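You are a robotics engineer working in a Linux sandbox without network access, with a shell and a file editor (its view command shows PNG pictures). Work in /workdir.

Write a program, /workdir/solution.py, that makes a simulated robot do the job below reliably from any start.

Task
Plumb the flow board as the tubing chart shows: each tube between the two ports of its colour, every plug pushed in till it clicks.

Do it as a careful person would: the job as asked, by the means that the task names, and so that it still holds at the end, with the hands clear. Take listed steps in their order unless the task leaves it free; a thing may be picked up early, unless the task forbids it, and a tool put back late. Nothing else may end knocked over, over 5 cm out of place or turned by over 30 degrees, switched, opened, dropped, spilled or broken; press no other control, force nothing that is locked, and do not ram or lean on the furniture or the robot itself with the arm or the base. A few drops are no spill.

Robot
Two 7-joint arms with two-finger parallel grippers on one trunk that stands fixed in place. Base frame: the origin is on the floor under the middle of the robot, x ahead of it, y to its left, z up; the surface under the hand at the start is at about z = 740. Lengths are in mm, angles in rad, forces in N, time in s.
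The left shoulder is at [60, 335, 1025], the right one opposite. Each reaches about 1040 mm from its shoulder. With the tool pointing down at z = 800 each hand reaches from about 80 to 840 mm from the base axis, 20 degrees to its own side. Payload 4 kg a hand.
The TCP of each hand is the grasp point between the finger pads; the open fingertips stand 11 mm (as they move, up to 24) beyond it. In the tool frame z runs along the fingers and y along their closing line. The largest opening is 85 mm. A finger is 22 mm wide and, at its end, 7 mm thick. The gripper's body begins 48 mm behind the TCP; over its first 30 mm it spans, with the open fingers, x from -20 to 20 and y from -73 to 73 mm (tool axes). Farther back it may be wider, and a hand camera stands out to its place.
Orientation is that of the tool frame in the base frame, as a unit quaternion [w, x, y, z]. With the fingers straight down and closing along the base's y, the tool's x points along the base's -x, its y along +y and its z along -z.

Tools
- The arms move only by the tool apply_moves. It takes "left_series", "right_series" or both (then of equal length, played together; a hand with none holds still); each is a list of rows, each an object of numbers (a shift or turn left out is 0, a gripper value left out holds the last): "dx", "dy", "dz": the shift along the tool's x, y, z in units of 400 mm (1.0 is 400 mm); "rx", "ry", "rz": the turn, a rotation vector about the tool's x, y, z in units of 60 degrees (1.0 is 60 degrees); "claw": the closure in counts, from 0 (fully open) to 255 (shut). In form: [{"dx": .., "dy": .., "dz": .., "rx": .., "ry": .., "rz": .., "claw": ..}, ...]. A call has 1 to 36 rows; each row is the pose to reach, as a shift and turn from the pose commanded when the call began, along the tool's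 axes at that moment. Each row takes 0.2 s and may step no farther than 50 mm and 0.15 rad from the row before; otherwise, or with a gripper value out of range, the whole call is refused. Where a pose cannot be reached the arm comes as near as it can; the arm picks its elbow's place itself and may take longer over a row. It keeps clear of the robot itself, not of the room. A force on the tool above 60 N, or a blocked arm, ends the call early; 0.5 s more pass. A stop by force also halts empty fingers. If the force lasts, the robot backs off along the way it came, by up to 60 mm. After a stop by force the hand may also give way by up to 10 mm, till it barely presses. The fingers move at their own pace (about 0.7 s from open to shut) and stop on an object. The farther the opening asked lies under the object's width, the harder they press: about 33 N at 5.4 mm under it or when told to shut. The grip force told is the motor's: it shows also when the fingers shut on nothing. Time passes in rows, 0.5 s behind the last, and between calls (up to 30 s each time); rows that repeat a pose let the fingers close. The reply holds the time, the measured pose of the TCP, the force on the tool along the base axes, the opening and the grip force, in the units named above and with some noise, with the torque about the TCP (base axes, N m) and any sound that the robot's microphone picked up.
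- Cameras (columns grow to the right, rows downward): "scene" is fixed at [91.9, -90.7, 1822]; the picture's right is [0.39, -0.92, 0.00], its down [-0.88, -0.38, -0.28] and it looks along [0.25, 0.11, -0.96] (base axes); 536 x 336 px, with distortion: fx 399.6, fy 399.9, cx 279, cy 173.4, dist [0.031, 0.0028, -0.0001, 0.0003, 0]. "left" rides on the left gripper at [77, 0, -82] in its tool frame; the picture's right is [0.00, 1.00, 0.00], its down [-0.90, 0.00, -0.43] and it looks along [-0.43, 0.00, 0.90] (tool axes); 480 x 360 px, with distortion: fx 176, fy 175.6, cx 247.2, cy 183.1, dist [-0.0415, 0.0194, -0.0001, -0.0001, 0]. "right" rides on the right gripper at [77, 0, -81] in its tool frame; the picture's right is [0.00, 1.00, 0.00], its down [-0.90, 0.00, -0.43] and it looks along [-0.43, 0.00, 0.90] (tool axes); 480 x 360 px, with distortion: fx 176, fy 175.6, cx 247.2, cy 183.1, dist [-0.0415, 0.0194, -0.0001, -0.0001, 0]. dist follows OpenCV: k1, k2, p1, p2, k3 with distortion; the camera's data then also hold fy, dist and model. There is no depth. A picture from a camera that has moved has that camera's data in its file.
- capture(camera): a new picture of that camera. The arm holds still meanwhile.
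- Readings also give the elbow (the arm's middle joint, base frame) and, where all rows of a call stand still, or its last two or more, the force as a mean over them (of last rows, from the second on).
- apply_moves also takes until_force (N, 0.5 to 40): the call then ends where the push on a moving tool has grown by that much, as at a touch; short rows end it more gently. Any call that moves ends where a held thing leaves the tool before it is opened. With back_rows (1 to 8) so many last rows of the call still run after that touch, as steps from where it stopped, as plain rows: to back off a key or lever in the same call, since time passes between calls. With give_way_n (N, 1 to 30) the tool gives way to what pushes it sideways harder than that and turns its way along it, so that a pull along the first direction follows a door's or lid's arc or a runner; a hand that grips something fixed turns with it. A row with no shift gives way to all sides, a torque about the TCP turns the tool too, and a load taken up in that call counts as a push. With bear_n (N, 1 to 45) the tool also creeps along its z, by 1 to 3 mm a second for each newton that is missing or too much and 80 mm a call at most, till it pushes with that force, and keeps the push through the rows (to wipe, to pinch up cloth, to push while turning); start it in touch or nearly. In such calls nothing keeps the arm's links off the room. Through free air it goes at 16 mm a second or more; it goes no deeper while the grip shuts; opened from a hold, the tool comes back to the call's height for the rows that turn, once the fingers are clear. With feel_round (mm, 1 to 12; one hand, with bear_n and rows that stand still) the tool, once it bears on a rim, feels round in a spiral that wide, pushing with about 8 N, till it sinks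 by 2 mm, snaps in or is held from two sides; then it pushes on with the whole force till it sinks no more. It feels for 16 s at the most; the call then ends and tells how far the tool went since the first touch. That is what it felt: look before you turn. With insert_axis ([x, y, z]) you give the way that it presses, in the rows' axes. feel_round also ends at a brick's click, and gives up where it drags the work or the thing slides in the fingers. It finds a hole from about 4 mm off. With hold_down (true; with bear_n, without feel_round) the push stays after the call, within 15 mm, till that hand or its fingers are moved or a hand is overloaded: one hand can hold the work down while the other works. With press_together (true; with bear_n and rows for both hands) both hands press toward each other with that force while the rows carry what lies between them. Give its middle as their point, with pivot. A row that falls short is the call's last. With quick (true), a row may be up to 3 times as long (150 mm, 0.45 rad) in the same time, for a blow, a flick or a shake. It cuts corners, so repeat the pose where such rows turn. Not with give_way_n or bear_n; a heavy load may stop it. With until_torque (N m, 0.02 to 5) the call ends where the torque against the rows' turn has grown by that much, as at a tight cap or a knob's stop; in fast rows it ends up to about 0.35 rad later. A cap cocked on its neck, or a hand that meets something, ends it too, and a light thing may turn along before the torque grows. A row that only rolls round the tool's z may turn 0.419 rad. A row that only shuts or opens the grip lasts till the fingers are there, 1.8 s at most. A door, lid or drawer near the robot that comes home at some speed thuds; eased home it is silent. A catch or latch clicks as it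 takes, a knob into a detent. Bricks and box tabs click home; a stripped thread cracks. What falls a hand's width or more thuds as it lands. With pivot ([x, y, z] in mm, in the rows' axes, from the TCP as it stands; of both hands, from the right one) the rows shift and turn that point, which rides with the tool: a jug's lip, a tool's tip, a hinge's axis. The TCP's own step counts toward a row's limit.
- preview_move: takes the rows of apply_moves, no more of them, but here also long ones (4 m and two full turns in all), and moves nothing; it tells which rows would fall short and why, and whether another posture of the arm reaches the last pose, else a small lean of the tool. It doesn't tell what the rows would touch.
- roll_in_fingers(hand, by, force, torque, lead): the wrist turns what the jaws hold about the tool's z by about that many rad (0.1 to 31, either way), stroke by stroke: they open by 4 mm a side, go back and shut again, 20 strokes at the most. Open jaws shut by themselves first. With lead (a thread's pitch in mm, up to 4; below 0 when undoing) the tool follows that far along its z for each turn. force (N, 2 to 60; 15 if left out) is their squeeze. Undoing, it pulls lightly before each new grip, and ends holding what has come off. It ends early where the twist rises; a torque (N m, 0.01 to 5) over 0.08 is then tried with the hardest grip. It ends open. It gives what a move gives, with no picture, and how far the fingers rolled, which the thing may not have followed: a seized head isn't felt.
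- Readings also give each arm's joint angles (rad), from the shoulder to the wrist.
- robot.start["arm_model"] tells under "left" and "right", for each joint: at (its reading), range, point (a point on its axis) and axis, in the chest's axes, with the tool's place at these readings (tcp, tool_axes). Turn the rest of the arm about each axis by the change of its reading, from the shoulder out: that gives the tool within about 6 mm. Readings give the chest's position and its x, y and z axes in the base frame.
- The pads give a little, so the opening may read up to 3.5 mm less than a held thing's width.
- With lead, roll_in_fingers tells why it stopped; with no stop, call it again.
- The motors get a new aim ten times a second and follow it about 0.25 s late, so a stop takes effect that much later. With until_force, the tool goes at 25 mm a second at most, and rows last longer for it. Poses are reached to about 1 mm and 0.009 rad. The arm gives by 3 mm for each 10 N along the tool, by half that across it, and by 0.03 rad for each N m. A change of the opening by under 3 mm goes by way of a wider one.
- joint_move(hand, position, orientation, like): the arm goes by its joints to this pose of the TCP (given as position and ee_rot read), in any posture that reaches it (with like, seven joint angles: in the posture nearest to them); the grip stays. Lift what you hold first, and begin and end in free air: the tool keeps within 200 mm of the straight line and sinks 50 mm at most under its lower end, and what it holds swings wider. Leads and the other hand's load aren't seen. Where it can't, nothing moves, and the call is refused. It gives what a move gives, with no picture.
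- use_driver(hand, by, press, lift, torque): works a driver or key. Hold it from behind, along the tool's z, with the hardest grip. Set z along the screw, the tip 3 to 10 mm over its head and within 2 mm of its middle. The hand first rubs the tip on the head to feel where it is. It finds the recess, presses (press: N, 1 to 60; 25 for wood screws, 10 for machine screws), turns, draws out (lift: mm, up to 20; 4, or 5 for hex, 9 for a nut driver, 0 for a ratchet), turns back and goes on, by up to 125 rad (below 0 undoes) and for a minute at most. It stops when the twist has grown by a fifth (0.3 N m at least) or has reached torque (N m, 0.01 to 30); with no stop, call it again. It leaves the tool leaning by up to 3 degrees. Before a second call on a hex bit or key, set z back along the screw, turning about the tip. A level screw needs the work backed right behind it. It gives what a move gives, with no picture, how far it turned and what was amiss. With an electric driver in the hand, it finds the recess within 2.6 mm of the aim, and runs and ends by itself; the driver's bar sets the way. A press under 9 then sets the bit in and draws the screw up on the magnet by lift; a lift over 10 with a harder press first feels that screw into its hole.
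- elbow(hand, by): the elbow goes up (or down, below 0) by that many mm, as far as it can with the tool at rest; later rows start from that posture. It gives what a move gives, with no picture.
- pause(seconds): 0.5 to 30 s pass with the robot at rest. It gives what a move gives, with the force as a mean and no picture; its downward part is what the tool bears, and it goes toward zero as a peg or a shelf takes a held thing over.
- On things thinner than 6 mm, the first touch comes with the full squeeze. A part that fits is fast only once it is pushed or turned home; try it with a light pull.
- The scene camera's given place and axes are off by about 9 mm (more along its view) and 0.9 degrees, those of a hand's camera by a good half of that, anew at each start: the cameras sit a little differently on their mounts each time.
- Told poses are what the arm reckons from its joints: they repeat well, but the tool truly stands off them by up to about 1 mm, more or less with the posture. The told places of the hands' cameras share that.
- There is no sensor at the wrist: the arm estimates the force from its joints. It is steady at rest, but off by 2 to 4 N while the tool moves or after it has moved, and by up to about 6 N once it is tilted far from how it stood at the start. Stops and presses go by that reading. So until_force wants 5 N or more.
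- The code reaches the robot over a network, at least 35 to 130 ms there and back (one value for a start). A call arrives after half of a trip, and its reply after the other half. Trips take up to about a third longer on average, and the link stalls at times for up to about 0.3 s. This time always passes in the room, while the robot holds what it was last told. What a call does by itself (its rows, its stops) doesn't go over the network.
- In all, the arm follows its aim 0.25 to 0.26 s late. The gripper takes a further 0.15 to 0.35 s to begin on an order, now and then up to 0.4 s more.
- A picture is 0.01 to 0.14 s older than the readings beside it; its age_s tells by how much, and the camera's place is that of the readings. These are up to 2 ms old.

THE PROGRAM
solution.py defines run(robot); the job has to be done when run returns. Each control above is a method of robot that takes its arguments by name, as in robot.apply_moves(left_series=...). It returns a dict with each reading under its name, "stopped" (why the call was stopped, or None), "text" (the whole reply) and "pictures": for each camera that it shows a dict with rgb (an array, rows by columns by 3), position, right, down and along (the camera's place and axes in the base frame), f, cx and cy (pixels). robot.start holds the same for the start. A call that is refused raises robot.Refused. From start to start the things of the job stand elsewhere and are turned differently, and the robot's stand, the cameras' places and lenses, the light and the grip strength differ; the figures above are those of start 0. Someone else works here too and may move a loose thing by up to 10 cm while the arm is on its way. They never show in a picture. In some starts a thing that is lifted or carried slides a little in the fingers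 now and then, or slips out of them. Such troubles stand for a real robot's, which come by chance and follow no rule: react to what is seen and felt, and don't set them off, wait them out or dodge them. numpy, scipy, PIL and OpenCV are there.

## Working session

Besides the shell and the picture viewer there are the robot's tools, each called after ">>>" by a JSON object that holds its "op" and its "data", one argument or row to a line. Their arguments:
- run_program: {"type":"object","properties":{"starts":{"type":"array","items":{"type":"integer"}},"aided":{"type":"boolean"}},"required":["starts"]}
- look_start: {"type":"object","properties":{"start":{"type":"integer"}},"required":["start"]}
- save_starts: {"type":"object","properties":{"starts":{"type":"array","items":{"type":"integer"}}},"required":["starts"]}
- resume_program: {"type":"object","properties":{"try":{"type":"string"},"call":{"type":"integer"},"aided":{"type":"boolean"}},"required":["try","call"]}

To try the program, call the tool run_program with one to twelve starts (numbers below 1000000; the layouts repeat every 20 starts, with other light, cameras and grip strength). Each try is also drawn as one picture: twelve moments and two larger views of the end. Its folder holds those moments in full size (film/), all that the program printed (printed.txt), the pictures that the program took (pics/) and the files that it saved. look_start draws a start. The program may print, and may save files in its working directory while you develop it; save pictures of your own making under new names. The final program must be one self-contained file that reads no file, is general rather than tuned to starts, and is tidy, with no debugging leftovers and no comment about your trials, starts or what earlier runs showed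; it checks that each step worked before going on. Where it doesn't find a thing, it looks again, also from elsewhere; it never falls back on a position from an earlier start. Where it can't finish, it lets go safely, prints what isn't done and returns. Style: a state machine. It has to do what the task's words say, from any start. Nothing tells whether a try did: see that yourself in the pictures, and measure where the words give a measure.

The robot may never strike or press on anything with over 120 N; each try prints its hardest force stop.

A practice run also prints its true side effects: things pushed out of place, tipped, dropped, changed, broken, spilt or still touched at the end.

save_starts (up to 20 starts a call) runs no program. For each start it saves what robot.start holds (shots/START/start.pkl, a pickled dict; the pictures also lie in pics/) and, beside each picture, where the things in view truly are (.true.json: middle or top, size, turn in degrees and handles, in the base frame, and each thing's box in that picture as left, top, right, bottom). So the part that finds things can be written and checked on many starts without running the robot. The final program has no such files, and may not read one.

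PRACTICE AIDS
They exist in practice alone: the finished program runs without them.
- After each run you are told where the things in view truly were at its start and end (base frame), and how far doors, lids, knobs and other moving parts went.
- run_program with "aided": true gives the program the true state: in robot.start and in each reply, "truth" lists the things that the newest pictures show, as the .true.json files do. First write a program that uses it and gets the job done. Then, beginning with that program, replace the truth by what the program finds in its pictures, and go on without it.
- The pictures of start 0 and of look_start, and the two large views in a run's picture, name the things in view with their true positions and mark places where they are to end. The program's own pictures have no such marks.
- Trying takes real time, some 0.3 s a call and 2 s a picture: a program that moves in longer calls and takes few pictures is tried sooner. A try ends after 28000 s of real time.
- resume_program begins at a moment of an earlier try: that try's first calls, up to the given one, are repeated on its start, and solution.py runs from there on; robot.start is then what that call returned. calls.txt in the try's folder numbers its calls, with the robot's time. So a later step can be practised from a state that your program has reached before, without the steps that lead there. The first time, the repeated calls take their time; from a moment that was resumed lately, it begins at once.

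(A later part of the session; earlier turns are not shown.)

```bash
cd /workdir && cat src/d_job.py
```

```text
# ---------------------------------------------------------------- the job

PARK_Z, PARK_ASIDE = 1070.0, 290.0
BENCH_HALF = 590.0
CARRY_STEP, PAIR_STEP = 26.0, 13.0
WIDE, AJAR, NARROW = 60.0, 30.0, 23.0
# Ways to take a lying plug: the camera toward its tip (1) or its tube (-1), the hand's lean,
# the plug's place between the pads, and a bonus. The first way leaves the plug ready.
WAYS = [(1, -48, (-1.5, 0, 25), 0.3), (-1, 0, (-2, 0, 19), 0.06), (-1, 25, (0.5, 0, 22), 0.04),
        (1, 0, (2, 0, 19), 0.02), (-1, -25, (-3, 0, 21), 0.0)]
# Where room is short, the fingers go nearer to the tip, nearer to the neck or on the tube, at a cost.
SHIFTS = {0: 0.0, 9: 0.35, -9: 0.5, -30: 0.6}
# A hanging plug is taken at this height, with this place between the pads and this slant.
CATCH_Z, CATCH_POINT, CATCH_SLANT = 975.0, (4.0, 0.0, 20.2), 40.0
PORT_HEADING = 70.0
# How far the arm is asked to go beyond where it is held up; it pushes with about 3 N a mm.
LIGHT, GENTLE, FIRM = 3.3, 4.5, 8.0
SETBACKS_PER_TUBE = 12


class State(Enum):
    FIND_BOARD = auto()
    CALIBRATE = auto()
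    READ_CHART = auto()
    CHOOSE_TUBE = auto()
    PICK_UP = auto()
    CATCH = auto()
    SWAP = auto()
    PLUG_IN = auto()
    CHECK = auto()
    RECOVER = auto()
    SEEK_BOARD = auto()
    UNPLUG = auto()
    PRESS_AGAIN = auto()
    PUT_DOWN = auto()
    FINISH = auto()
    DONE = auto()


@dataclass
class Grasp:
    plug: Plug
    way: tuple
    shift: float
    merit: float = 0.0

    def pose(self, hand, above=0.0):
        sense, lean, point, _ = self.way
        heading = hand.side * 40 + wrapped(heading_of(sense * self.plug.axis) - hand.side * 40)
        return pose(self.plug.middle + self.shift * self.plug.axis + above * UP, heading, lean, point)


def catch_pose(plug, heading):
    """The pose for taking a plug that points down, with the gripper clear of its tube."""
    ahead, aside, up = plug.axis @ turn(UP, heading)
    roll, tilt = np.degrees([np.arctan2(aside, -up), np.arcsin(-ahead)])
    lean = min(CATCH_SLANT + max(tilt, 0), CATCH_SLANT + tilt + 7, 65)
    return pose(plug.middle, heading, lean, CATCH_POINT, np.clip(roll, -35, 35))


def port_pose(hand, place):
    """The pose at which the held plug stands upright with its tip at a place."""
    return pose(place, hand.side * PORT_HEADING, hand.slant, hand.plug.tip)


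class Job:
    """The state machine: each state is the method of its name, which returns the next state."""

    def __init__(self, robot):
        self.rig = Rig(robot)
        self.hands = self.rig.hands
        self.board = self.chart = self.routes = self.colour = self.failed = None
        self.seated = set()
        self.setbacks = Counter()  # by tube, and by tube and state
        self.pushes = Counter()  # by port
        self.missed = []  # places at which taking a plug has been tried
        self.hang_z = CATCH_Z
        self.board_sought = self.pressed_again = False

    def step(self, state):
        try:
            return getattr(self, state.name.lower())()
        except (Setback, ValueError, cv2.error) as setback:
            print(f"{state.name.lower()} ({self.colour or 'setting up'}): {setback}")
        self.failed = state
        self.setbacks.update([self.colour, (self.colour, state)])
        return State.RECOVER if self.setbacks[self.colour] < SETBACKS_PER_TUBE + 3 else State.FINISH

    def plumbed(self, colour):
        return bool(self.routes) and self.seated.issuperset(self.routes[colour])

    def next_for_tube(self):
        """The state that brings the tube in work on, from how its two plugs are now."""
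        seated = len(self.seated.intersection(self.routes[self.colour]))
        held = sum(hand.plug is not None for hand in self.hands)
        if seated == 2:
            return State.CHOOSE_TUBE
        if seated + sum(hand.ready for hand in self.hands) == 2:
            return State.PLUG_IN
        return State.UNPLUG if seated else (State.PICK_UP, State.CATCH, State.SWAP)[held]

    def parking(self, hand, ahead=0.0, aside=PARK_ASIDE, z=PARK_Z, heading=0.0, lean=0.0):
        """A pose that is easy for the arm, at about this distance from the board's middle."""
        x, y, _ = self.board.origin
        return hand.eased(pose(np.array([x + ahead, y + hand.side * aside, z]), heading, lean))

    def park(self, *hands):
        up = {hand: hand.eased(shifted(hand.pose, UP * max(0, 1000 - hand.position[2]))) for hand in hands}
        self.rig.move(up, {hand: self.parking(hand) for hand in hands})
        for hand in hands:
            if hand.twisted or abs(hand.joints[2]) > 0.4:
                with contextlib.suppress(Setback):
                    self.rig.straighten(hand, self.parking(hand))

    def withdraw(self, hand):
        """Let go, and draw the fingers straight back so that they hook no tube."""
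        self.rig.grip(hand, max(hand.width, AJAR))
        if hand.position[2] < 1040:
            away = shifted(hand.pose, -100 * hand.axes[:, 2])
            self.rig.move({hand: away}, {hand: hand.eased(shifted(away, hand.side * 40 * LEFT + 80 * UP))},
                          step=30, touching=True)

    def overviews(self):
        """Both hands' views of the table, from one pair of places after the other."""
        self.park(*self.hands)
        for ahead, aside, heading in ((0, PARK_ASIDE, 0), (-20, 110, 60), (0, 430, 30), (90, 200, 0)):
            lookouts = {hand: self.parking(hand, ahead, aside, heading=hand.side * heading) for hand in self.hands}
            self.rig.move(lookouts, widths=dict.fromkeys(self.hands, OPEN), hold=2)
            views = {hand: self.rig.look(hand) for hand in self.hands}
            if aside == PARK_ASIDE:
                self.follow_board(list(views.values()))
            yield views

    def follow_board(self, views):
        """Take up the board's new place if the views show that it has been moved."""
        guesses = lattice(np.arange(-110, 111, 20), np.arange(-110, 111, 20), np.arange(-25, 26, 10))
        seen, quality = find_pattern(views, False, guesses + (*self.board.origin[:2], self.board.yaw), z_leeway=0)
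        moved = max(np.linalg.norm(port_place(seen, name) - port_place(self.board, name)) for name in PORTS)
        say("follow", seen.origin, seen.yaw, quality, moved)
        if quality > 0.42 and moved > 12:
            print(f"The board has moved by up to {moved:.0f} mm.")
            for hand in self.hands:
                self.board = hand.board = Frame(*seen.origin[:2], hand.board.origin[2], seen.yaw)

    # -- getting to know the place

    def find_board(self):
        rig = self.rig
        guesses = lattice(np.arange(240, 621, 20), np.arange(-300, 301, 20), np.arange(-120, -59, 12))
        for ahead, aside in ((430, 330), (350, 140), (540, 140)):
            views = [View(rig.capture("scene"))] + [rig.look(hand) for hand in self.hands]
            board, quality = find_pattern(views, False, guesses)
            say("board", board.origin, board.yaw, quality)
            rig.move({hand: shifted(hand.pose, UP * (PARK_Z - hand.position[2])) for hand in self.hands})
            if quality > 0.45:
                self.board = board
                return State.CALIBRATE
            rig.move({hand: pose(np.array([ahead, hand.side * aside, PARK_Z]), 0) for hand in self.hands})
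        raise Setback("the board isn't to be seen")

    def calibrate(self):
        for hand in self.hands:
            self.rig.straighten(hand, self.parking(hand))
        for hand in self.hands:
            sightings, colours = [], []
            for heading, lean, distance, aside in ((0, 0, 200, 0), (-50, 0, 130, 0), (35, 25, 110, 0),
                                                   (65, 25, 100, -20), (100, 25, 100, 30), (65, 0, 70, 60)):
                target = self.board.to_base([-hand.side * aside, 0, 0])
                target[2] = TABLE_Z + PORT_TOP
                self.rig.move({hand: pose(target, hand.side * heading, lean, (30, 0, distance))}, hold=2)
                view = self.rig.look(hand)
                seen, _ = find_pattern([view], False, [(*self.board.origin[:2], self.board.yaw)])
                rings = find_rings(view, seen)
                if len(rings) >= 3:
                    sightings.append((view, rings))
                    colours.append(plate_colour(view, seen))
            self.park(hand)
            if len(sightings) < 4:
                raise Setback(f"the {hand.name} camera doesn't see the ports")
            board, mount, error = calibrate(sightings, self.board)
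            say("calibrated", board.origin, board.yaw, mount[:3], np.degrees(mount[3:]), error, len(sightings))
            if error > 0.3:
                raise Setback(f"the {hand.name} camera's views of the ports don't agree")
            grey = np.median(colours, axis=0)
            hand.mount, hand.gains = mount, hand.gains * grey.mean() / grey
            self.board = hand.board = board
        return State.READ_CHART

    def read_chart(self):
        x, y, _ = self.board.origin
        guesses = lattice(x + np.arange(110, 360, 20), y + np.arange(-300, 301, 20), np.arange(-126, -53, 12))
        for aside, hand in itertools.product((0, 130), self.hands):
            self.rig.move({hand: self.parking(hand, 70, aside, 1050, lean=-48)}, hold=1)
            view = self.rig.look(hand)
            self.park(hand)
            self.chart, quality = find_pattern([view], True, guesses)
            self.routes = read_chart(view, self.chart) if quality > 0.5 else None
            say("chart", self.chart.origin, self.chart.yaw, quality, self.routes)
            if self.routes:
                return State.CHOOSE_TUBE
        raise Setback("the chart can't be read")

    def choose_tube(self):
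        """Work from the board's near right to its far left; a tube that can't be got waits for the rest."""
        waiting = [colour for colour in COLOURS
                   if not self.plumbed(colour) and self.setbacks[colour] < SETBACKS_PER_TUBE]
        if not waiting:
            return State.CHECK
        waiting.sort(key=lambda colour: sum(v - u for u, v in map(PORTS.get, self.routes[colour])))
        self.colour = min(waiting, key=lambda colour: self.setbacks[colour, State.PICK_UP] // 3)
        return self.next_for_tube()

    # -- taking a tube from where it lies

    def room(self, goal):
        """How many mm, up to 16, the hand keeps from the board and the chart in a pose."""
        points = goal[:3] + hand_points(NARROW) @ tool_axes(*goal[3:]).T
        by_board, by_chart = self.board.to_local(points), self.chart.to_local(points)
        if np.abs(points[:, 1] - self.board.origin[1]).max() > BENCH_HALF:
            return 0
        heights = (np.maximum(board_height(by_board, gap, self.seated), chart_height(by_chart, 2 * gap + 6))
                   for gap in range(0, 16, 2))
        return 2 * sum(np.all(height <= np.maximum(by_board[:, 2], 0)) for height in heights)

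    def among_loops(self, goal):
        """How many mm the hand reaches, in a pose, into the room that the seated tubes may take."""
        points = goal[:3] + hand_points(WIDE) @ tool_axes(*goal[3:]).T
        middles = [np.mean([seated_plug(self.board, name).middle for name in names], axis=0) - NECK[0] * UP
                   for colour, names in self.routes.items() if self.plumbed(colour)]
        return max([0] + [LOOP_REACH - np.linalg.norm(points - middle, axis=1).min() for middle in middles])

    def cleared(self, hand, goal, way):
        """An easy pose, shifted along a way till the hand can hook no seated tube."""
        while self.among_loops(hand.eased(goal)):
            goal = shifted(goal, 10 * way)
        return hand.eased(goal)

    def approach(self, hand, grasp):
        """The poses on the way to just above a plug; the hand turns before it leans, or its wrist would flip."""
        near = grasp.pose(hand, 55)
        return self.cleared(hand, pose(grasp.plug.middle + 150 * UP, near[3]), UP + hand.side * LEFT), near

    def grasps(self, hand, view, plugs):
        """The grasps on these plugs that have room, the most promising first."""
        found = []
        for plug, (shift, cost) in itertools.product(plugs, SHIFTS.items()):
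            misses = sum(plug.distance(place) < 22 for place in self.missed)
            merit = min(plug.score, 0.7) - cost - 0.5 * crowding(view, plug, shift) - 0.3 * misses
            for way in WAYS:
                grasp = Grasp(plug, way, shift)
                if room := self.room(grasp.pose(hand)):
                    bonus = way[3] * (-0.2 if misses % 2 else 0.2 if shift else 1)
                    grasp.merit = merit + bonus - 0.6 / room - 0.005 * self.among_loops(grasp.pose(hand))
                    found.append(grasp)
        say("choices", [(p.middle.round(), p.score.round(2)) for p in plugs], [(g.plug.middle.round(), g.way[:2], g.shift, round(g.merit, 2)) for g in sorted(found, key=lambda grasp: -grasp.merit)[:1]])
        return sorted(found, key=lambda grasp: -grasp.merit)

    def sighted_plugs(self):
        """Places where a plug of the tube in work seems to lie, each with the hand for it."""
        for views in self.overviews():
            sighted = []
            for view in views.values():
                for plug in find_lying(view, self.colour, self.board, self.chart)[:4]:
                    hand = self.hands[int(plug.middle[1] < self.board.origin[1])]
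                    if plug.score > 0.15:
                        sighted += [(grasp.merit + plug.score, hand, plug.middle)
                                    for grasp in self.grasps(hand, view, [plug])[:1]]
            for _, hand, place in sorted(sighted, key=lambda entry: -entry[0])[:2]:
                yield hand, place

    def look_closely(self, hand, place):
        """Go above the best plug near a place; the grasp on it as two near views show it, or None."""
        rig = self.rig
        rig.move({hand: self.cleared(hand, pose(place + 170 * UP, hand.side * 70), UP)}, widths={hand: WIDE}, hold=1)
        above = rig.look(hand)
        plugs = [plug for plug in find_lying(above, self.colour, hand.board, self.chart)
                 if plug.distance(place) < 150]
        plugs = [plug for plug in plugs[:3] if plug.score > max(0.25, 0.6 * plugs[0].score)]
        for _ in range(2):
            grasp = next((grasp for grasp in self.grasps(hand, above, plugs)
                          if rig.reaches(hand, *self.approach(hand, grasp), grasp.pose(hand))), None)
            if not grasp:
                break
            high, near = self.approach(hand, grasp)
            say("loops", [round(self.among_loops(p)) for a, b in ((hand.pose, high), (high, near), (near, grasp.pose(hand))) for p in np.linspace(a, b, 4)[1:]])
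            rig.move({hand: high}, {hand: near}, hold=1)
            views = [above, rig.look(hand)]
            flat = fit_plug(views, self.colour, grasp.plug, LYING)
            propped = find_propped(views, self.colour, grasp.plug)
< truncated lines 292-321 >
...(high)}, step=CARRY_STEP)
        say(rig.look(hand).focal)
        return self.next_for_tube()

    # -- getting both plugs ready

    def catch_place(self, holder):
        return np.array([np.clip(self.board.origin[0] + 20, 405, 430), holder.side * 50, CATCH_Z])

    def hanging_pose(self, hand):
        """The pose at which the held tube arches toward the other hand, down to the catch place."""
        if hand.slant > 0:
            heading, lean, aside = hand.side * 90, np.clip(hand.slant - 27, 12, 30), 42
        else:
            heading, lean, aside = -hand.side * 90, -25, -52
        drop = np.interp(abs(hand.slant - lean), (0, 27, 65, 90), (235, 264, 283, 295)) - 25 * hand.on_tube
        return pose(self.catch_place(hand) + aside * level(heading) + drop * UP, heading, lean, hand.plug.middle)

    def wait_till_still(self, hand):
        """A view of the hanging tube at rest."""
        view = self.rig.look(hand)
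        for seconds in (0.7, 2.2, 0.7, 4.2, 0.7, 6.2, 0.7, 8.2, 0.7):
            self.rig.call("pause", seconds=seconds)
            before, view = view, self.rig.look(hand)
            if not stirred(before, view, self.colour):
                break
        return view

    def sight_hanging(self, hand, place):
        """The plug that hangs near a place, and the two views that show it."""
        for *headings, above in ((55, 105, 25), (40, 88, 55), (70, 115, 5)):
            first, second = (pose(place + 70 * level(heading) + above * UP, heading, CATCH_SLANT, CATCH_POINT)
                             for heading in hand.side * np.array(headings))
            self.rig.move({hand: shifted(first, hand.side * 70 * LEFT)}, {hand: first}, widths={hand: OPEN}, hold=3)
            views = [self.wait_till_still(hand)]
            self.rig.move({hand: second}, hold=1)
            views.append(self.rig.look(hand))
            if not self.rig.other(hand).plug:
                raise Setback("the tube slipped from the hand that held it up")
            plug = find_hanging(views, self.colour, place)
            say("hanging", plug, place)
            if plug and plug.score > 0.36 and plug.distance(place) < 60:
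                return plug, views
            if plug and plug.score > 0.3:
                place = plug.middle
        raise Setback("the hanging plug isn't to be seen")

    def catch(self):
        rig = self.rig
        holder = next(hand for hand in self.hands if hand.plug)
        hand, high = rig.other(holder), self.hanging_pose(holder)
        if holder.twisted and holder.position[2] > CATCH_Z:
            with contextlib.suppress(Setback):
                rig.straighten(holder, holder.eased(pose(holder.position, np.clip(holder.heading, -90, 90))))
        aside = np.clip(holder.position[1] - high[1], -220, 220)
        detour = [{holder: holder.eased(shifted(high, aside * LEFT))}] if abs(aside) > 60 else []
        rig.move(*detour, {holder: high}, step=CARRY_STEP)
        place = self.catch_place(holder)
        for heading in hand.side * np.array([85, 50, 105]):
            plug, views = self.sight_hanging(hand, place)
            goal = catch_pose(plug, heading)
            outside = shifted(goal, 40 * level(heading))
            rig.move({hand: outside}, {hand: goal}, widths={hand: 45}, step=20, hold=1)
            views.append(rig.look(hand))
            now = fit_plug(views[2:], self.colour, plug, SHIFTED)
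            across = np.linalg.norm(np.cross(now.middle - plug.middle, unit(plug.middle - views[2].position)))
            say("now", plug, now, across, now.distance(plug.middle))
            if now.score > 0.45 and across < 3 and now.distance(plug.middle) < 9:
                break
            rig.move({hand: outside})
            place = plug.middle
        else:
            raise Setback("the hanging plug doesn't stay between the fingers")
        rig.grip(hand, 26)
        rig.take(hand, sharpen_plug(views, plug, FREE))
        say("held", hand.plug, hand.ready)
        self.hang_z = plug.middle[2]
        say(rig.look(hand).focal)
        if not hand.ready:
            raise Setback(f"the plug sits askew in the {hand.name} hand")
        return self.next_for_tube()

    def swap(self):
        """The hand with the better hold goes up, and the other lets its plug hang."""
        rig = self.rig
        giver, keeper = sorted(self.hands, key=lambda hand: (hand.ready, hand.on_plug, -hand.position[2]))
        low = np.append(self.catch_place(keeper)[:2], max(self.hang_z, CATCH_Z) + 60) + giver.side * 55 * LEFT
        lean = np.copysign(35, giver.slant)
        rig.move({keeper: self.hanging_pose(keeper), giver: pose(low, giver.heading, lean, giver.plug.middle)},
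                 step=PAIR_STEP)
        rig.grip(giver, 50)
        away = shifted(giver.pose, -50 * giver.axes[:, 2])
        rig.move({giver: away}, {giver: shifted(away, giver.side * 90 * LEFT)}, step=CARRY_STEP)
        return self.next_for_tube()

    # -- plugging in

    def port_of(self, hand):
        """The port of the tube in work that lies on this hand's side."""
        return sorted(self.routes[self.colour], key=PORTS.get)[self.hands.index(hand)]

    def plug_in(self):
        """The right hand goes first, so that the left one tips the loop away from the free ports."""
        rig = self.rig
        *waiting, hand = [hand for hand in self.hands if hand.ready]
        name = self.port_of(hand)
        port = port_place(hand.board, name)
        legs = [{hand: port_pose(hand, port + height * UP),
                 **{other: port_pose(other, port + (height + 50) * UP + other.side * 160 * LEFT)
                    for other in waiting}} for height in ((150, 25) if waiting else (70, 25))]
        rig.move(*legs, step=PAIR_STEP, hold=1)
        if not (self.sight_ports(hand, port) or self.board_sought):
            return State.SEEK_BOARD
        port, self.board_sought = port_place(hand.board, name), False
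        if self.pushes[name]:
            self.sweep(hand, port, hand.heading + (130, 180, 230, 0)[self.pushes[name] % 4])
        self.pushes[name] += 1
        if not self.push_home(hand, port, 5 if self.pushes[name] % 2 else 9):
            rig.nudge(hand, 40 * UP, step=10)
            hand.ready = self.pushes[name] % 2 == 1
            raise Setback(f"the plug didn't click in the port '{name}'")
        self.seated.add(name)
        self.withdraw(hand)
        return self.next_for_tube()

    def sight_ports(self, hand, port):
        """Whether the hand sees a free port near this one; its frame of the board follows what it sees."""
        rings = {name: place for name, place in find_rings(self.rig.look(hand), hand.board, reach=14).items()
                 if name not in self.seated and np.linalg.norm(place - port) < 115}
        say("rings", {name: place - port_place(hand.board, name) for name, place in rings.items()})
        if rings and min(np.linalg.norm(place - port_place(hand.board, name)) for name, place in rings.items()) > 1.8:
            hand.board = aligned(hand.board, rings)
        return bool(rings)

    def sweep(self, hand, port, heading):
        """Brush aside, with the plug's tip, any tube that lies over the port."""
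        way = ((-16, 25), (-16, 3), (22, 3), (0, 8))
        self.rig.move(*({hand: port_pose(hand, port + out * level(heading) + up * UP)} for out, up in way),
                      step=8, touching=True, until_force=12)

    def push_home(self, hand, port, search):
        """Push the plug in; if it misses, feel round for the hole as far as `search`. Did it click?"""
        rig, snaps = self.rig, self.rig.heard["snap"]
        above = {hand: port_pose(hand, port + 3 * UP)}
        for _ in range(2):
            rig.move(above, step=5, hold=1, touching=True, until_force=12)
        say("above", hand.tip - port)
        self.press(hand, port, GENTLE, snaps)
        if rig.heard["snap"] == snaps:
            say(rig.look(hand).focal)
            rig.move({hand: port_pose(hand, port + (max(hand.tip[2] - port[2], 0) + 3) * UP)}, touching=True)
            rig.nudge(hand, 0 * UP, hold=3, bear_n=12, feel_round=search, insert_axis=hand.plug.axis.tolist())
            say("felt", hand.tip - port)
            self.press(hand, port, FIRM, snaps)
        return rig.heard["snap"] > snaps

    def press(self, hand, port, limit, snaps):
        """Push down till the plug doesn't yield: firmly once its tip is in, lightly after the click."""
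        rig, aim = self.rig, hand.position[2]
        while hand.position[2] - aim <= limit and port[2] - hand.tip[2] < 18:
            rig.nudge(hand, -3.5 * UP, step=2)
            aim -= 3.5
            say("press", hand.tip - port, hand.position[2] - aim)
            if rig.heard["snap"] > snaps:
                limit = LIGHT
            elif port[2] - hand.tip[2] > 2.5:
                limit = FIRM
        say("pushed", hand.tip - port, rig.heard["snap"] - snaps)
        rig.nudge(hand, max(hand.position[2] - aim - 1, 0) * UP)

    @property
    def unlatched(self):
        """How many of the plugs that count as seated have been heard to pop."""
        return len(self.seated) - self.rig.heard["snap"] + self.rig.heard["pop"]

    def check(self):
        """See that every plug still stands in its port."""
        unseen = {name: colour for colour, names in self.routes.items() for name in self.seated.intersection(names)}
        for views in self.overviews():
            for hand, view in views.items():
                unseen = {name: colour for name, colour in unseen.items()
                          if not shows_plug(view, colour, seated_plug(hand.board, name))}
            if not unseen:
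                return State.PRESS_AGAIN if self.unlatched > 0 and not self.pressed_again else State.FINISH
        print(f"check: no plug is to be seen in {', '.join(unseen)}")
        self.seated -= set(unseen)
        self.setbacks.update(dict.fromkeys(unseen.values(), 3))
        return State.CHOOSE_TUBE

    # -- when something has gone wrong

    def recover(self):
        """Get the empty hands clear, and start afresh where a step keeps failing."""
        if not self.routes:
            return State.FIND_BOARD if self.setbacks[None] < 3 else State.FINISH
        if self.failed is State.CHECK:
            return State.FINISH
        for hand in self.hands:
            if not hand.plug:
                self.withdraw(hand)
                if self.failed is State.RECOVER:
                    self.rig.straighten(hand, self.parking(hand))
                self.park(hand)
        if not any(hand.plug for hand in self.hands):
            return State.CHOOSE_TUBE
        repeated = self.failed in (State.CATCH, State.SWAP) and self.setbacks[self.colour, self.failed] % 2 == 0
        if repeated or self.setbacks[self.colour] >= SETBACKS_PER_TUBE:
            return State.PUT_DOWN
        return self.next_for_tube()

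    def seek_board(self):
        """Look for the board from above: with the empty hand, or with both while they hold the tube."""
        lookers = [hand for hand in self.hands if not hand.plug]
        if lookers:
            self.park(*lookers)
        else:
            lookers = self.hands
            self.rig.move({hand: shifted(hand.pose, 130 * UP) for hand in lookers},
                          {hand: self.parking(hand, 0, 90, heading=hand.side * 50) for hand in lookers},
                          step=PAIR_STEP, hold=1)
        self.follow_board([self.rig.look(hand) for hand in lookers])
        self.board_sought = True
        return State.PLUG_IN

    def take_seated(self, hand):
        rig, plug = self.rig, seated_plug(hand.board, self.port_of(hand))
        heading = hand.side * (PORT_HEADING + (0, 25, -25)[self.setbacks[self.colour, State.UNPLUG] % 3])
        goal = catch_pose(plug, heading)
        outside = shifted(goal, 30 * level(heading) + 20 * UP)
        rig.move({hand: shifted(outside, 40 * level(heading) + 160 * UP)}, {hand: outside}, widths={hand: AJAR})
        for _ in range(2):
            rig.move({hand: goal}, step=5, touching=True, until_force=12)
        say(rig.look(hand).focal)
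        rig.take(hand, plug)

    def unplug(self):
        """Draw the tube's seated plug out again, so that its other plug can be taken anew."""
        rig = self.rig
        hand = next(hand for hand in self.hands if self.port_of(hand) in self.seated)
        other, port = rig.other(hand), port_place(self.board, self.port_of(hand))
        if other.plug:
            rig.move({other: port_pose(other, port + 80 * UP + other.side * 160 * LEFT)}, step=PAIR_STEP)
        self.take_seated(hand)
        self.seated.remove(self.port_of(hand))
        rig.nudge(hand, 20 * UP, step=4)
        rig.move({holder: shifted(holder.pose, 130 * UP) for holder in self.hands if holder.plug}, step=PAIR_STEP)
        say(rig.look(hand).focal)
        return self.next_for_tube()

    def press_again(self):
        """A plug has popped but still stands in its port: push on one after the other till it clicks."""
        self.pressed_again = True
        for self.colour, hand in itertools.product(COLOURS, self.hands):
            if self.unlatched > 0 and self.port_of(hand) in self.seated:
                with contextlib.suppress(Setback):
                    self.take_seated(hand)
                    self.press(hand, port_place(hand.board, self.port_of(hand)), FIRM, self.rig.heard["snap"])
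                self.withdraw(hand)
                self.park(hand)
        return State.CHECK

    def put_down(self):
        """Let go of the tube: where it is if one end is seated, else on the table beside the board."""
        rig = self.rig
        holders = sorted((hand for hand in self.hands if hand.plug), key=lambda hand: hand.position[2])
        for hand in holders:
            if hand is holders[-1] and not self.seated.intersection(self.routes[self.colour]):
                heading = np.copysign(90, hand.heading)
                way = ((PARK_ASIDE, 1200), (PARK_ASIDE, PARK_Z), (430, TABLE_Z + 50))
                rig.move({hand: hand.eased(shifted(hand.pose, max(1200 - hand.position[2], 0) * UP))},
                         *({hand: self.parking(hand, 0, aside, z, heading)} for aside, z in way), step=CARRY_STEP)
                self.missed.append(np.append(hand.position[:2], TABLE_Z))
            self.withdraw(hand)
            self.park(hand)
        return State.CHOOSE_TUBE

    def finish(self):
        for hand in self.hands if self.board else ():
            try:
                self.withdraw(hand)
                self.park(hand)
            except Setback as setback:
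                print(f"finish: {setback}")
        undone = [colour for colour in COLOURS if not self.plumbed(colour)]
        print(f"Not plumbed: {', '.join(undone)}." if undone else "All tubes are plumbed as the chart shows.")
        return State.DONE


def run(robot):
    job = Job(robot)
    state = State.FIND_BOARD
    while state is not State.DONE:
        state = job.step(state)
```

```bash
cd /workdir && sed -n 288,325p src/d_job.py; grep -n "" runs/031_start71/printed.txt | sed -n '/PLUG_IN green/,$p' | cut -c1-220 | head -90
```

```text
            rig.move({hand: high}, {hand: near}, hold=1)
            views = [above, rig.look(hand)]
            flat = fit_plug(views, self.colour, grasp.plug, LYING)
            propped = find_propped(views, self.colour, grasp.plug)
            say("fit", flat, grasp.way[:2], grasp.shift)
            say("propped", propped)
            plug = propped if propped and propped.score > flat.score + 0.17 else flat
            plug.middle[2] = max(plug.middle[2], hand.board.origin[2] + BODY[2])
            if plug.score < 0.38:
                break
            grasp.plug, plugs = plug, [plug]
            if abs(wrapped(grasp.pose(hand)[3] - hand.heading)) < 35 and self.room(grasp.pose(hand)):
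                return grasp
            rig.move({hand: high})
        return None

    def pick_up(self):
        rig = self.rig
        for hand, place in self.sighted_plugs():
            if grasp := self.look_closely(hand, place):
                break
            self.missed.append(place)
            self.park(hand)
        else:
            raise Setback("no plug of this tube can be got at")
        plug, goal = grasp.plug, grasp.pose(hand)
        self.missed.append(plug.middle)
        goal[3] = hand.heading + wrapped(goal[3] - hand.heading)
        rig.move({hand: shifted(goal, 30 * UP)}, widths={hand: NARROW}, hold=3)
        rig.move({hand: goal}, touching=True, until_force=10)
        rig.take(hand, plug, by_tube=grasp.shift < NECK[0])
        say("held", hand.plug, hand.ready)
        high = pose(plug.middle + 340 * UP - 50 * plug.axis, np.clip(hand.heading, -130, 130))
        rig.move({hand: shifted(hand.pose, 60 * UP)}, {hand: hand.eased(high)}, step=CARRY_STEP)
        say(rig.look(hand).focal)
        return self.next_for_tube()

    # -- getting both plugs ready
```

```bash
cd /workdir && cat src/a_model.py; sed -n 1,260p src/b_vision.py
```

```text
"""Plumb the flow board as its tubing chart shows.

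The program finds the board, calibrates both hand cameras on its ports and reads the chart.
For each tube, one hand lifts a plug so that the other plug hangs tip down, where the second
hand takes it. If the first hand's hold doesn't suit for pushing, the hands change roles and
it takes its plug anew in the same way. Then both plugs are pushed into their ports till they
click. At the end the cameras check every port. Lengths are in mm, angles in degrees.
"""
import contextlib
import itertools
import re
from collections import Counter
from dataclasses import dataclass
from enum import Enum, auto

import cv2
import numpy as np
from scipy.ndimage import maximum_filter
from scipy.optimize import least_squares
from scipy.spatial.transform import Rotation

# ---------------------------------------------------------------- the things of the job

TABLE_Z = 740.0
COLOURS = ("red", "yellow", "green", "blue", "black")

# Board frame: u to the right along the long side, v away from the robot, z up from the table.
PLATE_HALF = (175.0, 98.0)
PLATE_TOP = 17.0
PORT_TOP = 45.0
PORTS = {
    "pump": (-140, 30), "injector 1": (-77, -33), "injector 2": (-77, 13),
    "injector 3": (-31, 13), "injector 4": (-31, -33), "column in": (20, 60),
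    "column out": (145, 60), "cell in": (85, -15), "cell out": (130, -15), "waste": (40, -68),
}
RINGED_PORTS = [name for name in PORTS if not name.startswith("column")]
RING_RADIUS, HOLE_RADIUS = 9.0, 3.0
# Middle, half size, corner radius, height, colour on the board, colour on the chart.
BLOCKS = [
    ((-140, 45), (22.5, 42.5), 0, 45, (55, 115, 120), (95, 155, 145)),
    ((-54, -10), (50, 50), 50, 45, (75, 75, 85), (150, 150, 150)),
    ((82, 60), (48, 7), 0, 39, (125, 85, 170), (130, 130, 130)),
    ((20, 60), (15, 15), 0, 45, (225, 195, 150), (170, 140, 95)),
    ((145, 60), (15, 15), 0, 45, (225, 195, 150), (170, 140, 95)),
    ((108, -22), (41, 25), 0, 45, (95, 98, 112), (140, 140, 145)),
    ((40, -68), (18, 18), 0, 45, (230, 125, 45), (195, 125, 65)),
]
PLATE_RGB, PAPER_RGB = (165, 162, 162), (190, 182, 165)

# The chart is a leaning sheet with an enlarged drawing of the board.
CHART_HALF_WIDTH, CHART_LENGTH, CHART_DEPTH, CHART_LEAN = 210.0, 300.0, 195.0, 62.0
CHART_SCALE, CHART_MIDDLE = 1.1, 167.0

# Parts of a plug: from and to along its axis (0 is its middle, the tip is ahead), and radius.
NECK, BODY, TIP = (-20.0, -14.0, 3.5), (-14.0, 10.0, 7.0), (10.0, 20.0, 2.5)
TUBE_RADIUS = 1.6
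LOOP_REACH = 135.0  # a seated tube stays this near to the point between the necks of its plugs

UP = np.array([0.0, 0.0, 1.0])
AHEAD = np.array([1.0, 0.0, 0.0])
LEFT = np.array([0.0, 1.0, 0.0])
FINGERS_DOWN = np.diag([1.0, -1.0, -1.0])


# ---------------------------------------------------------------- geometry

def unit(vectors):
    return vectors / (np.linalg.norm(vectors, axis=-1, keepdims=True) + 1e-12)


def level(heading):
    """The level unit vector with this heading."""
    angle = np.radians(heading)
    return np.stack([np.cos(angle), np.sin(angle), 0 * angle], axis=-1)


def heading_of(vector):
    return np.degrees(np.arctan2(vector[1], vector[0]))


def wrapped(angle):
    return (angle + 180) % 360 - 180


def turn(axis, angle):
    return Rotation.from_rotvec(np.radians(angle) * axis).as_matrix()


def tool_axes(heading, roll=0.0, lean=0.0):
    """Fingers down, the camera on the side of `heading`; the wrist leans to that side and rolls across."""
    return turn(UP, heading) @ turn(AHEAD, roll) @ turn(LEFT, lean) @ FINGERS_DOWN


def lattice(*ranges):
    return np.stack(np.meshgrid(*ranges, indexing="ij"), axis=-1).reshape(-1, len(ranges))


def climb(score, start, spread, rounds=10, count=300):
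    """Maximise a vectorised score near `start` by the cross-entropy method."""
    random = np.random.default_rng(0)
    best = middle = np.array(start, float)
    spread = np.array(spread, float)
    for _ in range(rounds):
        tries = np.vstack([best, middle + spread * random.standard_normal((count, len(best)))])
        scores = score(tries)
        elite = tries[np.argsort(-scores)[:count // 12]]
        best, middle = elite[0], elite.mean(axis=0)
        spread = 0.3 * spread + 0.7 * elite.std(axis=0)
    return best, scores.max()


class Frame:
    """The place of a thing that stands on the table."""

    def __init__(self, x, y, z, yaw):
        self.origin = np.array([x, y, z], float)
        self.yaw = yaw
        self.axes = turn(UP, yaw)

    def to_base(self, points):
        return self.origin + np.asarray(points, float) @ self.axes.T

    def to_local(self, points):
        return (points - self.origin) @ self.axes


@dataclass
class Plug:
    middle: np.ndarray
    axis: np.ndarray
    score: float = 0.0

    @property
    def tip(self):
        return self.middle + TIP[1] * self.axis

    def distance(self, place):
        return np.linalg.norm(self.middle - place)


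def port_place(board, name):
    return board.to_base([*PORTS[name], PORT_TOP])


def seated_plug(board, name):
    return Plug(port_place(board, name) + BODY[1] * UP, -UP)


def outline_gap(points, middle, half, radius=0.0):
    """Distance of points from a rounded rectangle, negative inside."""
    over = np.abs(points[..., :2] - middle) - half + radius
    return np.linalg.norm(np.maximum(over, 0), axis=-1) + np.minimum(over.max(axis=-1), 0) - radius


def board_height(local, margin=0.0, plugged=()):
    """Height of the board, with plugs in these ports, over the table at points of its own frame."""
    height = PLATE_TOP * (outline_gap(local, (0, 0), PLATE_HALF) < margin)
    for middle, half, radius, top, _, _ in BLOCKS:
        height = np.maximum(height, top * (outline_gap(local, middle, half, radius) < margin))
    for name in plugged:
        on_plug = outline_gap(local, PORTS[name], BODY[2], BODY[2]) < margin
        height = np.maximum(height, (PORT_TOP + BODY[1] - NECK[0]) * on_plug)
    return height


def chart_height(local, margin):
    """Height of the chart over the table at points of its frame, whose origin is at its foot."""
    lean = np.radians(CHART_LEAN)
    rise = np.clip((local[..., 1] + margin) * np.tan(lean), 0, CHART_LENGTH * np.sin(lean) + margin)
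    half = (CHART_HALF_WIDTH, CHART_DEPTH / 2)
    return rise * (outline_gap(local, (0, CHART_DEPTH / 2), half) < margin)


def on_chart(uv):
    """Where points of the board are drawn, in the chart's frame."""
    lean = np.radians(CHART_LEAN)
    rise = CHART_MIDDLE + CHART_SCALE * uv[..., 1]
    return np.stack([CHART_SCALE * uv[..., 0], rise * np.cos(lean), rise * np.sin(lean)], axis=-1)


def finger_end(width):
    """How far the fingertips stand beyond the TCP at this opening."""
    return np.interp(width, (0, 14, 35, 60, 85), (24.2, 24.0, 23.0, 18.8, 11.0))


def finger_boxes(width):
    """Boxes around both fingers and their links, as (low, high) for tool x, y and z."""
    end, half = finger_end(width), width / 2
    boxes = [((-11, 11), (half - 0.5, half + 10), (end - 38, end)),
             ((-14, 14), (half + 2, half + 26), (end - 56, end - 36)),
             ((-14, 14), (half + 8, min(half + 44, 73)), (end - 64, end - 44)),
             ((-20, 20), (0, 73), (-80, -46))]
    return boxes + [(x, (-y[1], -y[0]), z) for x, y, z in boxes]


def hand_points(width):
    """Points all over the hand, its camera and its wrist, in the tool frame."""
    bulk = [((-50, 45), (-45, 45), (-360, -80)), ((45, 98), (-25, 25), (-125, -78)),
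            ((45, 85), (-50, 50), (-200, -140))]
    return np.vstack([lattice(*(np.linspace(*span, 5) for span in box))
                      for box in finger_boxes(width) + bulk])


# ---------------------------------------------------------------- pictures

GAMMA = 1.6


def ramp(values, low, high):
    return np.clip((values - low) / (high - low), 0, 1)


def likeness(rgb, colour, ground):
    """How much pixels look like a tube colour or like a plug's tan tip, from 0 to 1.

    Black is what is darker than the ground, which is given as a brightness.
    """
    hue, saturation, value = np.moveaxis(cv2.cvtColor(rgb, cv2.COLOR_RGB2HSV), -1, 0)
    if colour == "black":
        return ramp(np.log((ground + 8) / (value + 8)), 0.2, 0.7) * ramp(saturation, 0.55, 0.35)
    if colour == "yellow":  # glare makes yellow paler, but also turns it away from tan
        saturation = saturation + 0.3 * ramp(hue, 42, 50)
    middle, width, pale, full = {
        "red": (0, 14, 0.3, 0.55), "yellow": (51, 11, 0.42, 0.62), "green": (125, 27, 0.2, 0.42),
        "blue": (222, 20, 0.28, 0.52), "tan": (34, 16, 0.12, 0.3)}[colour]
    away = np.abs(wrapped(hue - middle))
    return ramp(away, width + 10, width) * ramp(saturation, pale, full) * ramp(value, 12, 28)


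class Camera:
    """The camera of a picture; `mount` is its shift and turn (rad) from its told place."""

    def __init__(self, picture, mount=np.zeros(6)):
        axes = np.column_stack([picture[key] for key in ("right", "down", "along")])
        self.picture = picture
        self.position = picture["position"] + axes @ mount[:3]
        self.axes = axes @ Rotation.from_rotvec(mount[3:]).as_matrix()
        self.focal = picture["f"]

    def project(self, points):
        picture = self.picture
        local = (points - self.position) @ self.axes
        depth = np.maximum(local[..., 2], 1.0)
        x, y = np.clip(local[..., 0] / depth, -3, 3), np.clip(local[..., 1] / depth, -3, 3)
        k1, k2, p1, p2, k3 = picture.get("dist", np.zeros(5))
        r2 = x * x + y * y
        radial = 1 + r2 * (k1 + r2 * (k2 + r2 * k3))
        column = x * radial + 2 * p1 * x * y + p2 * (r2 + 2 * x * x)
        row = y * radial + 2 * p2 * x * y + p1 * (r2 + 2 * y * y)
        return np.stack([column * self.focal + picture["cx"],
                         row * picture.get("fy", self.focal) + picture["cy"]], axis=-1)


class View(Camera):
    """A picture that is looked up by points in the room. `hand` is (TCP, tool axes, opening)."""

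    def __init__(self, picture, mount=np.zeros(6), gains=np.ones(3), hand=None):
        super().__init__(picture, mount)
        self.rgb = (picture["rgb"] * gains).astype(np.float32)
        self.free = np.ones(self.rgb.shape[:2], np.float32)
        if hand is not None:
            self._hide_fingers(*hand)
        self._layers = {}

    def _hide_fingers(self, position, axes, width):
        corners = [self.project(position + lattice(*box) @ axes.T) for box in finger_boxes(width)]
        for pad, *links in (corners[:4], corners[4:]):
            for outline in (pad, np.vstack(links[:2]), links[2]):
                cv2.fillConvexPoly(self.free, cv2.convexHull(np.rint(outline).astype(np.int32)), 0)

    def sample(self, image, points):
        """The image's values at points in the room, 0 outside the picture."""
        return self.read(image, self.project(points))

    @staticmethod
    def read(image, pixels, method=cv2.INTER_LINEAR):
        flat = pixels.reshape(-1, 2).astype(np.float32)
        block = np.resize(flat, (len(flat) // 1024 + 1, 1024, 2))
        values = cv2.remap(image, block, None, method).reshape(-1, *image.shape[2:])
        return values[:len(flat)].reshape(pixels.shape[:-1] + image.shape[2:])

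    def layers(self, colour, distance):
        """Likeness to the colour, likeness to a plug's tip, and visibility, for plugs this far away."""
        width = 2 * BODY[2] * self.focal / max(distance, 100)
        size = 7 + 6 * int(width / 4)
        if (colour, size) not in self._layers:
            smooth = cv2.GaussianBlur(self.rgb, (0, 0), 0.6)
            ground = cv2.morphologyEx(smooth.max(axis=2), cv2.MORPH_CLOSE,
                                      cv2.getStructuringElement(cv2.MORPH_ELLIPSE, (size, size)))
            maps = [likeness(smooth, name, ground) * self.free for name in (colour, "tan")]
            self._layers[colour, size] = np.dstack(maps + [self.free]).astype(np.float32)
        return self._layers[colour, size]

    def shows(self, colour, points):
        """The layers' values at points in the room."""
        distance = np.linalg.norm(points.reshape(-1, 3)[::20] - self.position, axis=1).min()
        return self.sample(self.layers(colour, distance), points)


# ---------------------------------------------------------------- board and chart

def shades(rgb):
    """Brightness and two colour contrasts, on a log scale."""
    mix = np.array([[0.33, 1.2, 0.5], [0.33, -1.2, 0.5], [0.33, 0.0, -1.0]], np.float32)
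    return np.log(np.asarray(rgb, np.float32) + 15) @ mix


def pattern(chart):
    """Points on the board, or on its drawing, with their shades."""
    uv = lattice(np.arange(-168.0, 169, 12), np.arange(-92.0, 93, 11))
    uv = uv[np.linalg.norm(uv[:, None] - np.array(list(PORTS.values())), axis=2).min(axis=1) > 10]
    rgb = np.tile(PAPER_RGB if chart else PLATE_RGB, (len(uv), 1))
    for middle, half, radius, _, real, drawn in BLOCKS:
        rgb[outline_gap(uv, middle, half, radius) < 0] = drawn if chart else real
    if chart:
        return on_chart(uv), shades(rgb)
    height = board_height(uv)
    unshaded = height == board_height(uv, margin=8)
    return np.column_stack([uv, height])[unshaded], shades(rgb)[unshaded]


def find_pattern(views, chart, guesses, z_leeway=6.0):
    """The frame, near one of the guesses (x, y, yaw), in which the pattern fits the views best."""
    points, wanted = pattern(chart)
    images = [np.dstack([shades(cv2.GaussianBlur(v.rgb, (0, 0), 1.5)), v.free]) for v in views]

    def score(places, stride=1):
        local, model = points[::stride], wanted[::stride]
        world = (places[:, None, :3] + local[:, :1] * level(places[:, 3:])
                 + local[:, 1:2] * level(places[:, 3:] + 90) + local[:, 2:] * UP)
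        total, weight = 0.0, 0.0
        for view, image in zip(views, images):
            seen = view.sample(image, world)
            free = seen[..., 3:] > 0.99
            count = free.sum(axis=1, keepdims=True) + 1e-6
            a, b = ((x - (x * free).sum(axis=1, keepdims=True) / count) * free
                    for x in (seen[..., :3], model))
            norm = np.sqrt((a * a).sum(axis=(1, 2)) * (b * b).sum(axis=(1, 2))) + 1e-6
            share = (count.ravel() / len(local)) ** 2
            total, weight = total + share * (a * b).sum(axis=(1, 2)) / norm, weight + share
        return total / np.maximum(weight, 0.7)

    places = np.insert(np.asarray(guesses, float), 2, TABLE_Z, axis=1)
    rough = np.concatenate([score(part, 3) for part in np.array_split(places, len(places) // 1500 + 1)])
    fits = [climb(score, place, (10, 10, z_leeway, 4), 8, 100) for place in places[np.argsort(-rough)[:4]]]
    best, quality = max(fits, key=lambda fit: fit[1])
    return Frame(*best), quality


def peak(scores):
    """Row and column of an array's maximum, to a fraction of a cell; None on its rim."""
    row, column = np.unravel_index(scores.argmax(), scores.shape)
    if not (0 < row < scores.shape[0] - 1 and 0 < column < scores.shape[1] - 1):
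        return None
    lines = (scores[row - 1:row + 2, column], scores[row, column - 1:column + 2])
    return np.array([row, column]) + [(a - c) / (2 * (a - 2 * b + c) - 1e-9) for a, b, c in lines]


def find_rings(view, board, reach=6.0, cell=0.4):
    """The places at which the view shows whole port rings."""
    steps = cell * np.arange(-round((11.6 + reach) / cell), round((11.6 + reach) / cell) + 1)
    patch = lattice(steps, steps, [0.0]).reshape(len(steps), len(steps), 3)
    rim = round(reach / cell)
    radius = np.linalg.norm(patch, axis=2)[rim:-rim, rim:-rim]
    ring = ((radius < RING_RADIUS) - 0.6 * (radius < HOLE_RADIUS)).astype(np.float32)
    ring = cv2.GaussianBlur(ring, (0, 0), 2)
    found = {}
    for name in RINGED_PORTS:
        middle = port_place(board, name)
        if view.sample(view.free, middle + patch[rim:-rim, rim:-rim]).min() < 1:
            continue
        grey = view.sample(view.rgb, middle + patch).mean(axis=2)
        scores = cv2.matchTemplate(grey, ring, cv2.TM_CCOEFF_NORMED)
        best = peak(scores)
        if best is not None and scores.max() > 0.8:
            found[name] = middle + np.append((best - rim) * cell, 0)
    return found


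def aligned(board, rings):
    """The board's frame, shifted and turned to where these rings are seen."""
    def frame(x):
        return Frame(*(board.origin + (x[0], x[1], 0)), board.yaw + x[2])

    def misses(x):
        return np.append([port_place(frame(x), name) - place for name, place in rings.items()], 0.3 * x[2])

    return frame(least_squares(misses, np.zeros(3)).x)


def calibrate(sightings, board):
    """Fit the board's frame and a camera's mount to (view, rings) pairs; also the error in px."""
    def misses(x):
        frame, parts = Frame(*x[:4]), []
        for (view, rings), wobble in zip(sightings, x[10:].reshape(-1, 6)):
            places, seen = np.array([port_place(frame, name) for name in rings]), np.array([*rings.values()])
            parts.append(Camera(view.picture, x[4:10] + wobble).project(places) - view.project(seen))
        return np.concatenate(parts).ravel()

    leeway = np.array([1e3, 1e3, 3, 1e3] + [10] * 3 + [0.015] * 3
                      + ([0.3] * 3 + [0.0007] * 3) * len(sightings))
    start = np.zeros(len(leeway))
    start[:4] = *board.origin[:2], TABLE_Z, board.yaw
    fit = start
    for loss in ("linear", "soft_l1"):
        fit = least_squares(lambda x: np.append(misses(x) / 0.15, (x - start) / leeway), fit,
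                            loss=loss, f_scale=2.0, x_scale="jac").x
    return Frame(*fit[:4]), fit[4:10], np.median(np.abs(misses(fit)))


def plate_colour(view, board):
    """The colour in which the view shows the board's grey plate."""
    points, _ = pattern(chart=False)
    places = board.to_base(points[points[:, 2] == PLATE_TOP])
    return np.median(view.sample(view.rgb, places)[view.sample(view.free, places) == 1], axis=0)


def read_chart(view, chart):
    """The two ports of each colour, or None where the view doesn't show that beyond doubt."""
    spot = lattice([-3.0, 0, 3], [-3.0, 0, 3])
    paper = view.sample(view.rgb, chart.to_base(pattern(chart=True)[0]))
    white = np.percentile(paper, 70, axis=0).astype(np.float32)
    routes = {colour: [] for colour in COLOURS}
    for name, uv in PORTS.items():
        places = chart.to_base(on_chart(uv + spot))
        rgb = view.sample(view.rgb, places[None]) * 200 / white
        votes = {colour: np.median(likeness(rgb, colour, 130)) for colour in COLOURS}
        colour = max(votes, key=votes.get)
        if votes[colour] < 0.3 or view.sample(view.free, places).min() < 1:
            return None
        routes[colour].append(name)
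    return routes if all(len(names) == 2 for names in routes.values()) else None


# ---------------------------------------------------------------- plugs

def outline_points(camera, middles, axes, marks):
    """Points on the outlines of plugs as a camera sees them.

    A mark is (along the axis, sideways, bulge of an end face, shift along the axis's image).
    """
    ray = unit(middles - camera.position)
    side = unit(np.cross(axes, ray))
    forward = np.cross(ray, side)
    along, sideways, bulge, shift = (marks[:, k, None] for k in range(4))
    centres = middles[:, None] + along * axes[:, None]
    slant = ((centres - camera.position) * axes[:, None]).sum(axis=2, keepdims=True)
    rim = np.cross(axes, side)[:, None] * np.sign(slant)
    return centres + sideways * side[:, None] + bulge * rim + shift * forward[:, None]


# How far the middle and the axis of a plug may be from a guess.
LYING, FREE = (2, 2, 0.2, 0.15, 0.15, 0.004), (2.5, 2.5, 2.5, 0.12, 0.12, 0.12)
SHIFTED = (5, 5, 2, 0.008, 0.008, 0.008)
PLUG_ZONES = {
    "body": np.vstack([lattice([-11, -5, 1, 7], [-5, 0, 5], [0], [0]),
                       lattice([BODY[0]], [-3, 3], [-6], [2]), lattice([BODY[1]], [-4.5, 4.5], [5], [-2])]),
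    "left": lattice([-11, -5, 1, 7], [-9.5], [0], [0]),
    "right": lattice([-11, -5, 1, 7], [9.5], [0], [0]),
    "front": lattice([BODY[1]], [-6, 6], [4], [3]),
    "back": lattice([BODY[0]], [-6.5, 6.5], [-3], [-3.5]),
    "neck": lattice([-16, -19, -24], [0], [0], [0]),
```

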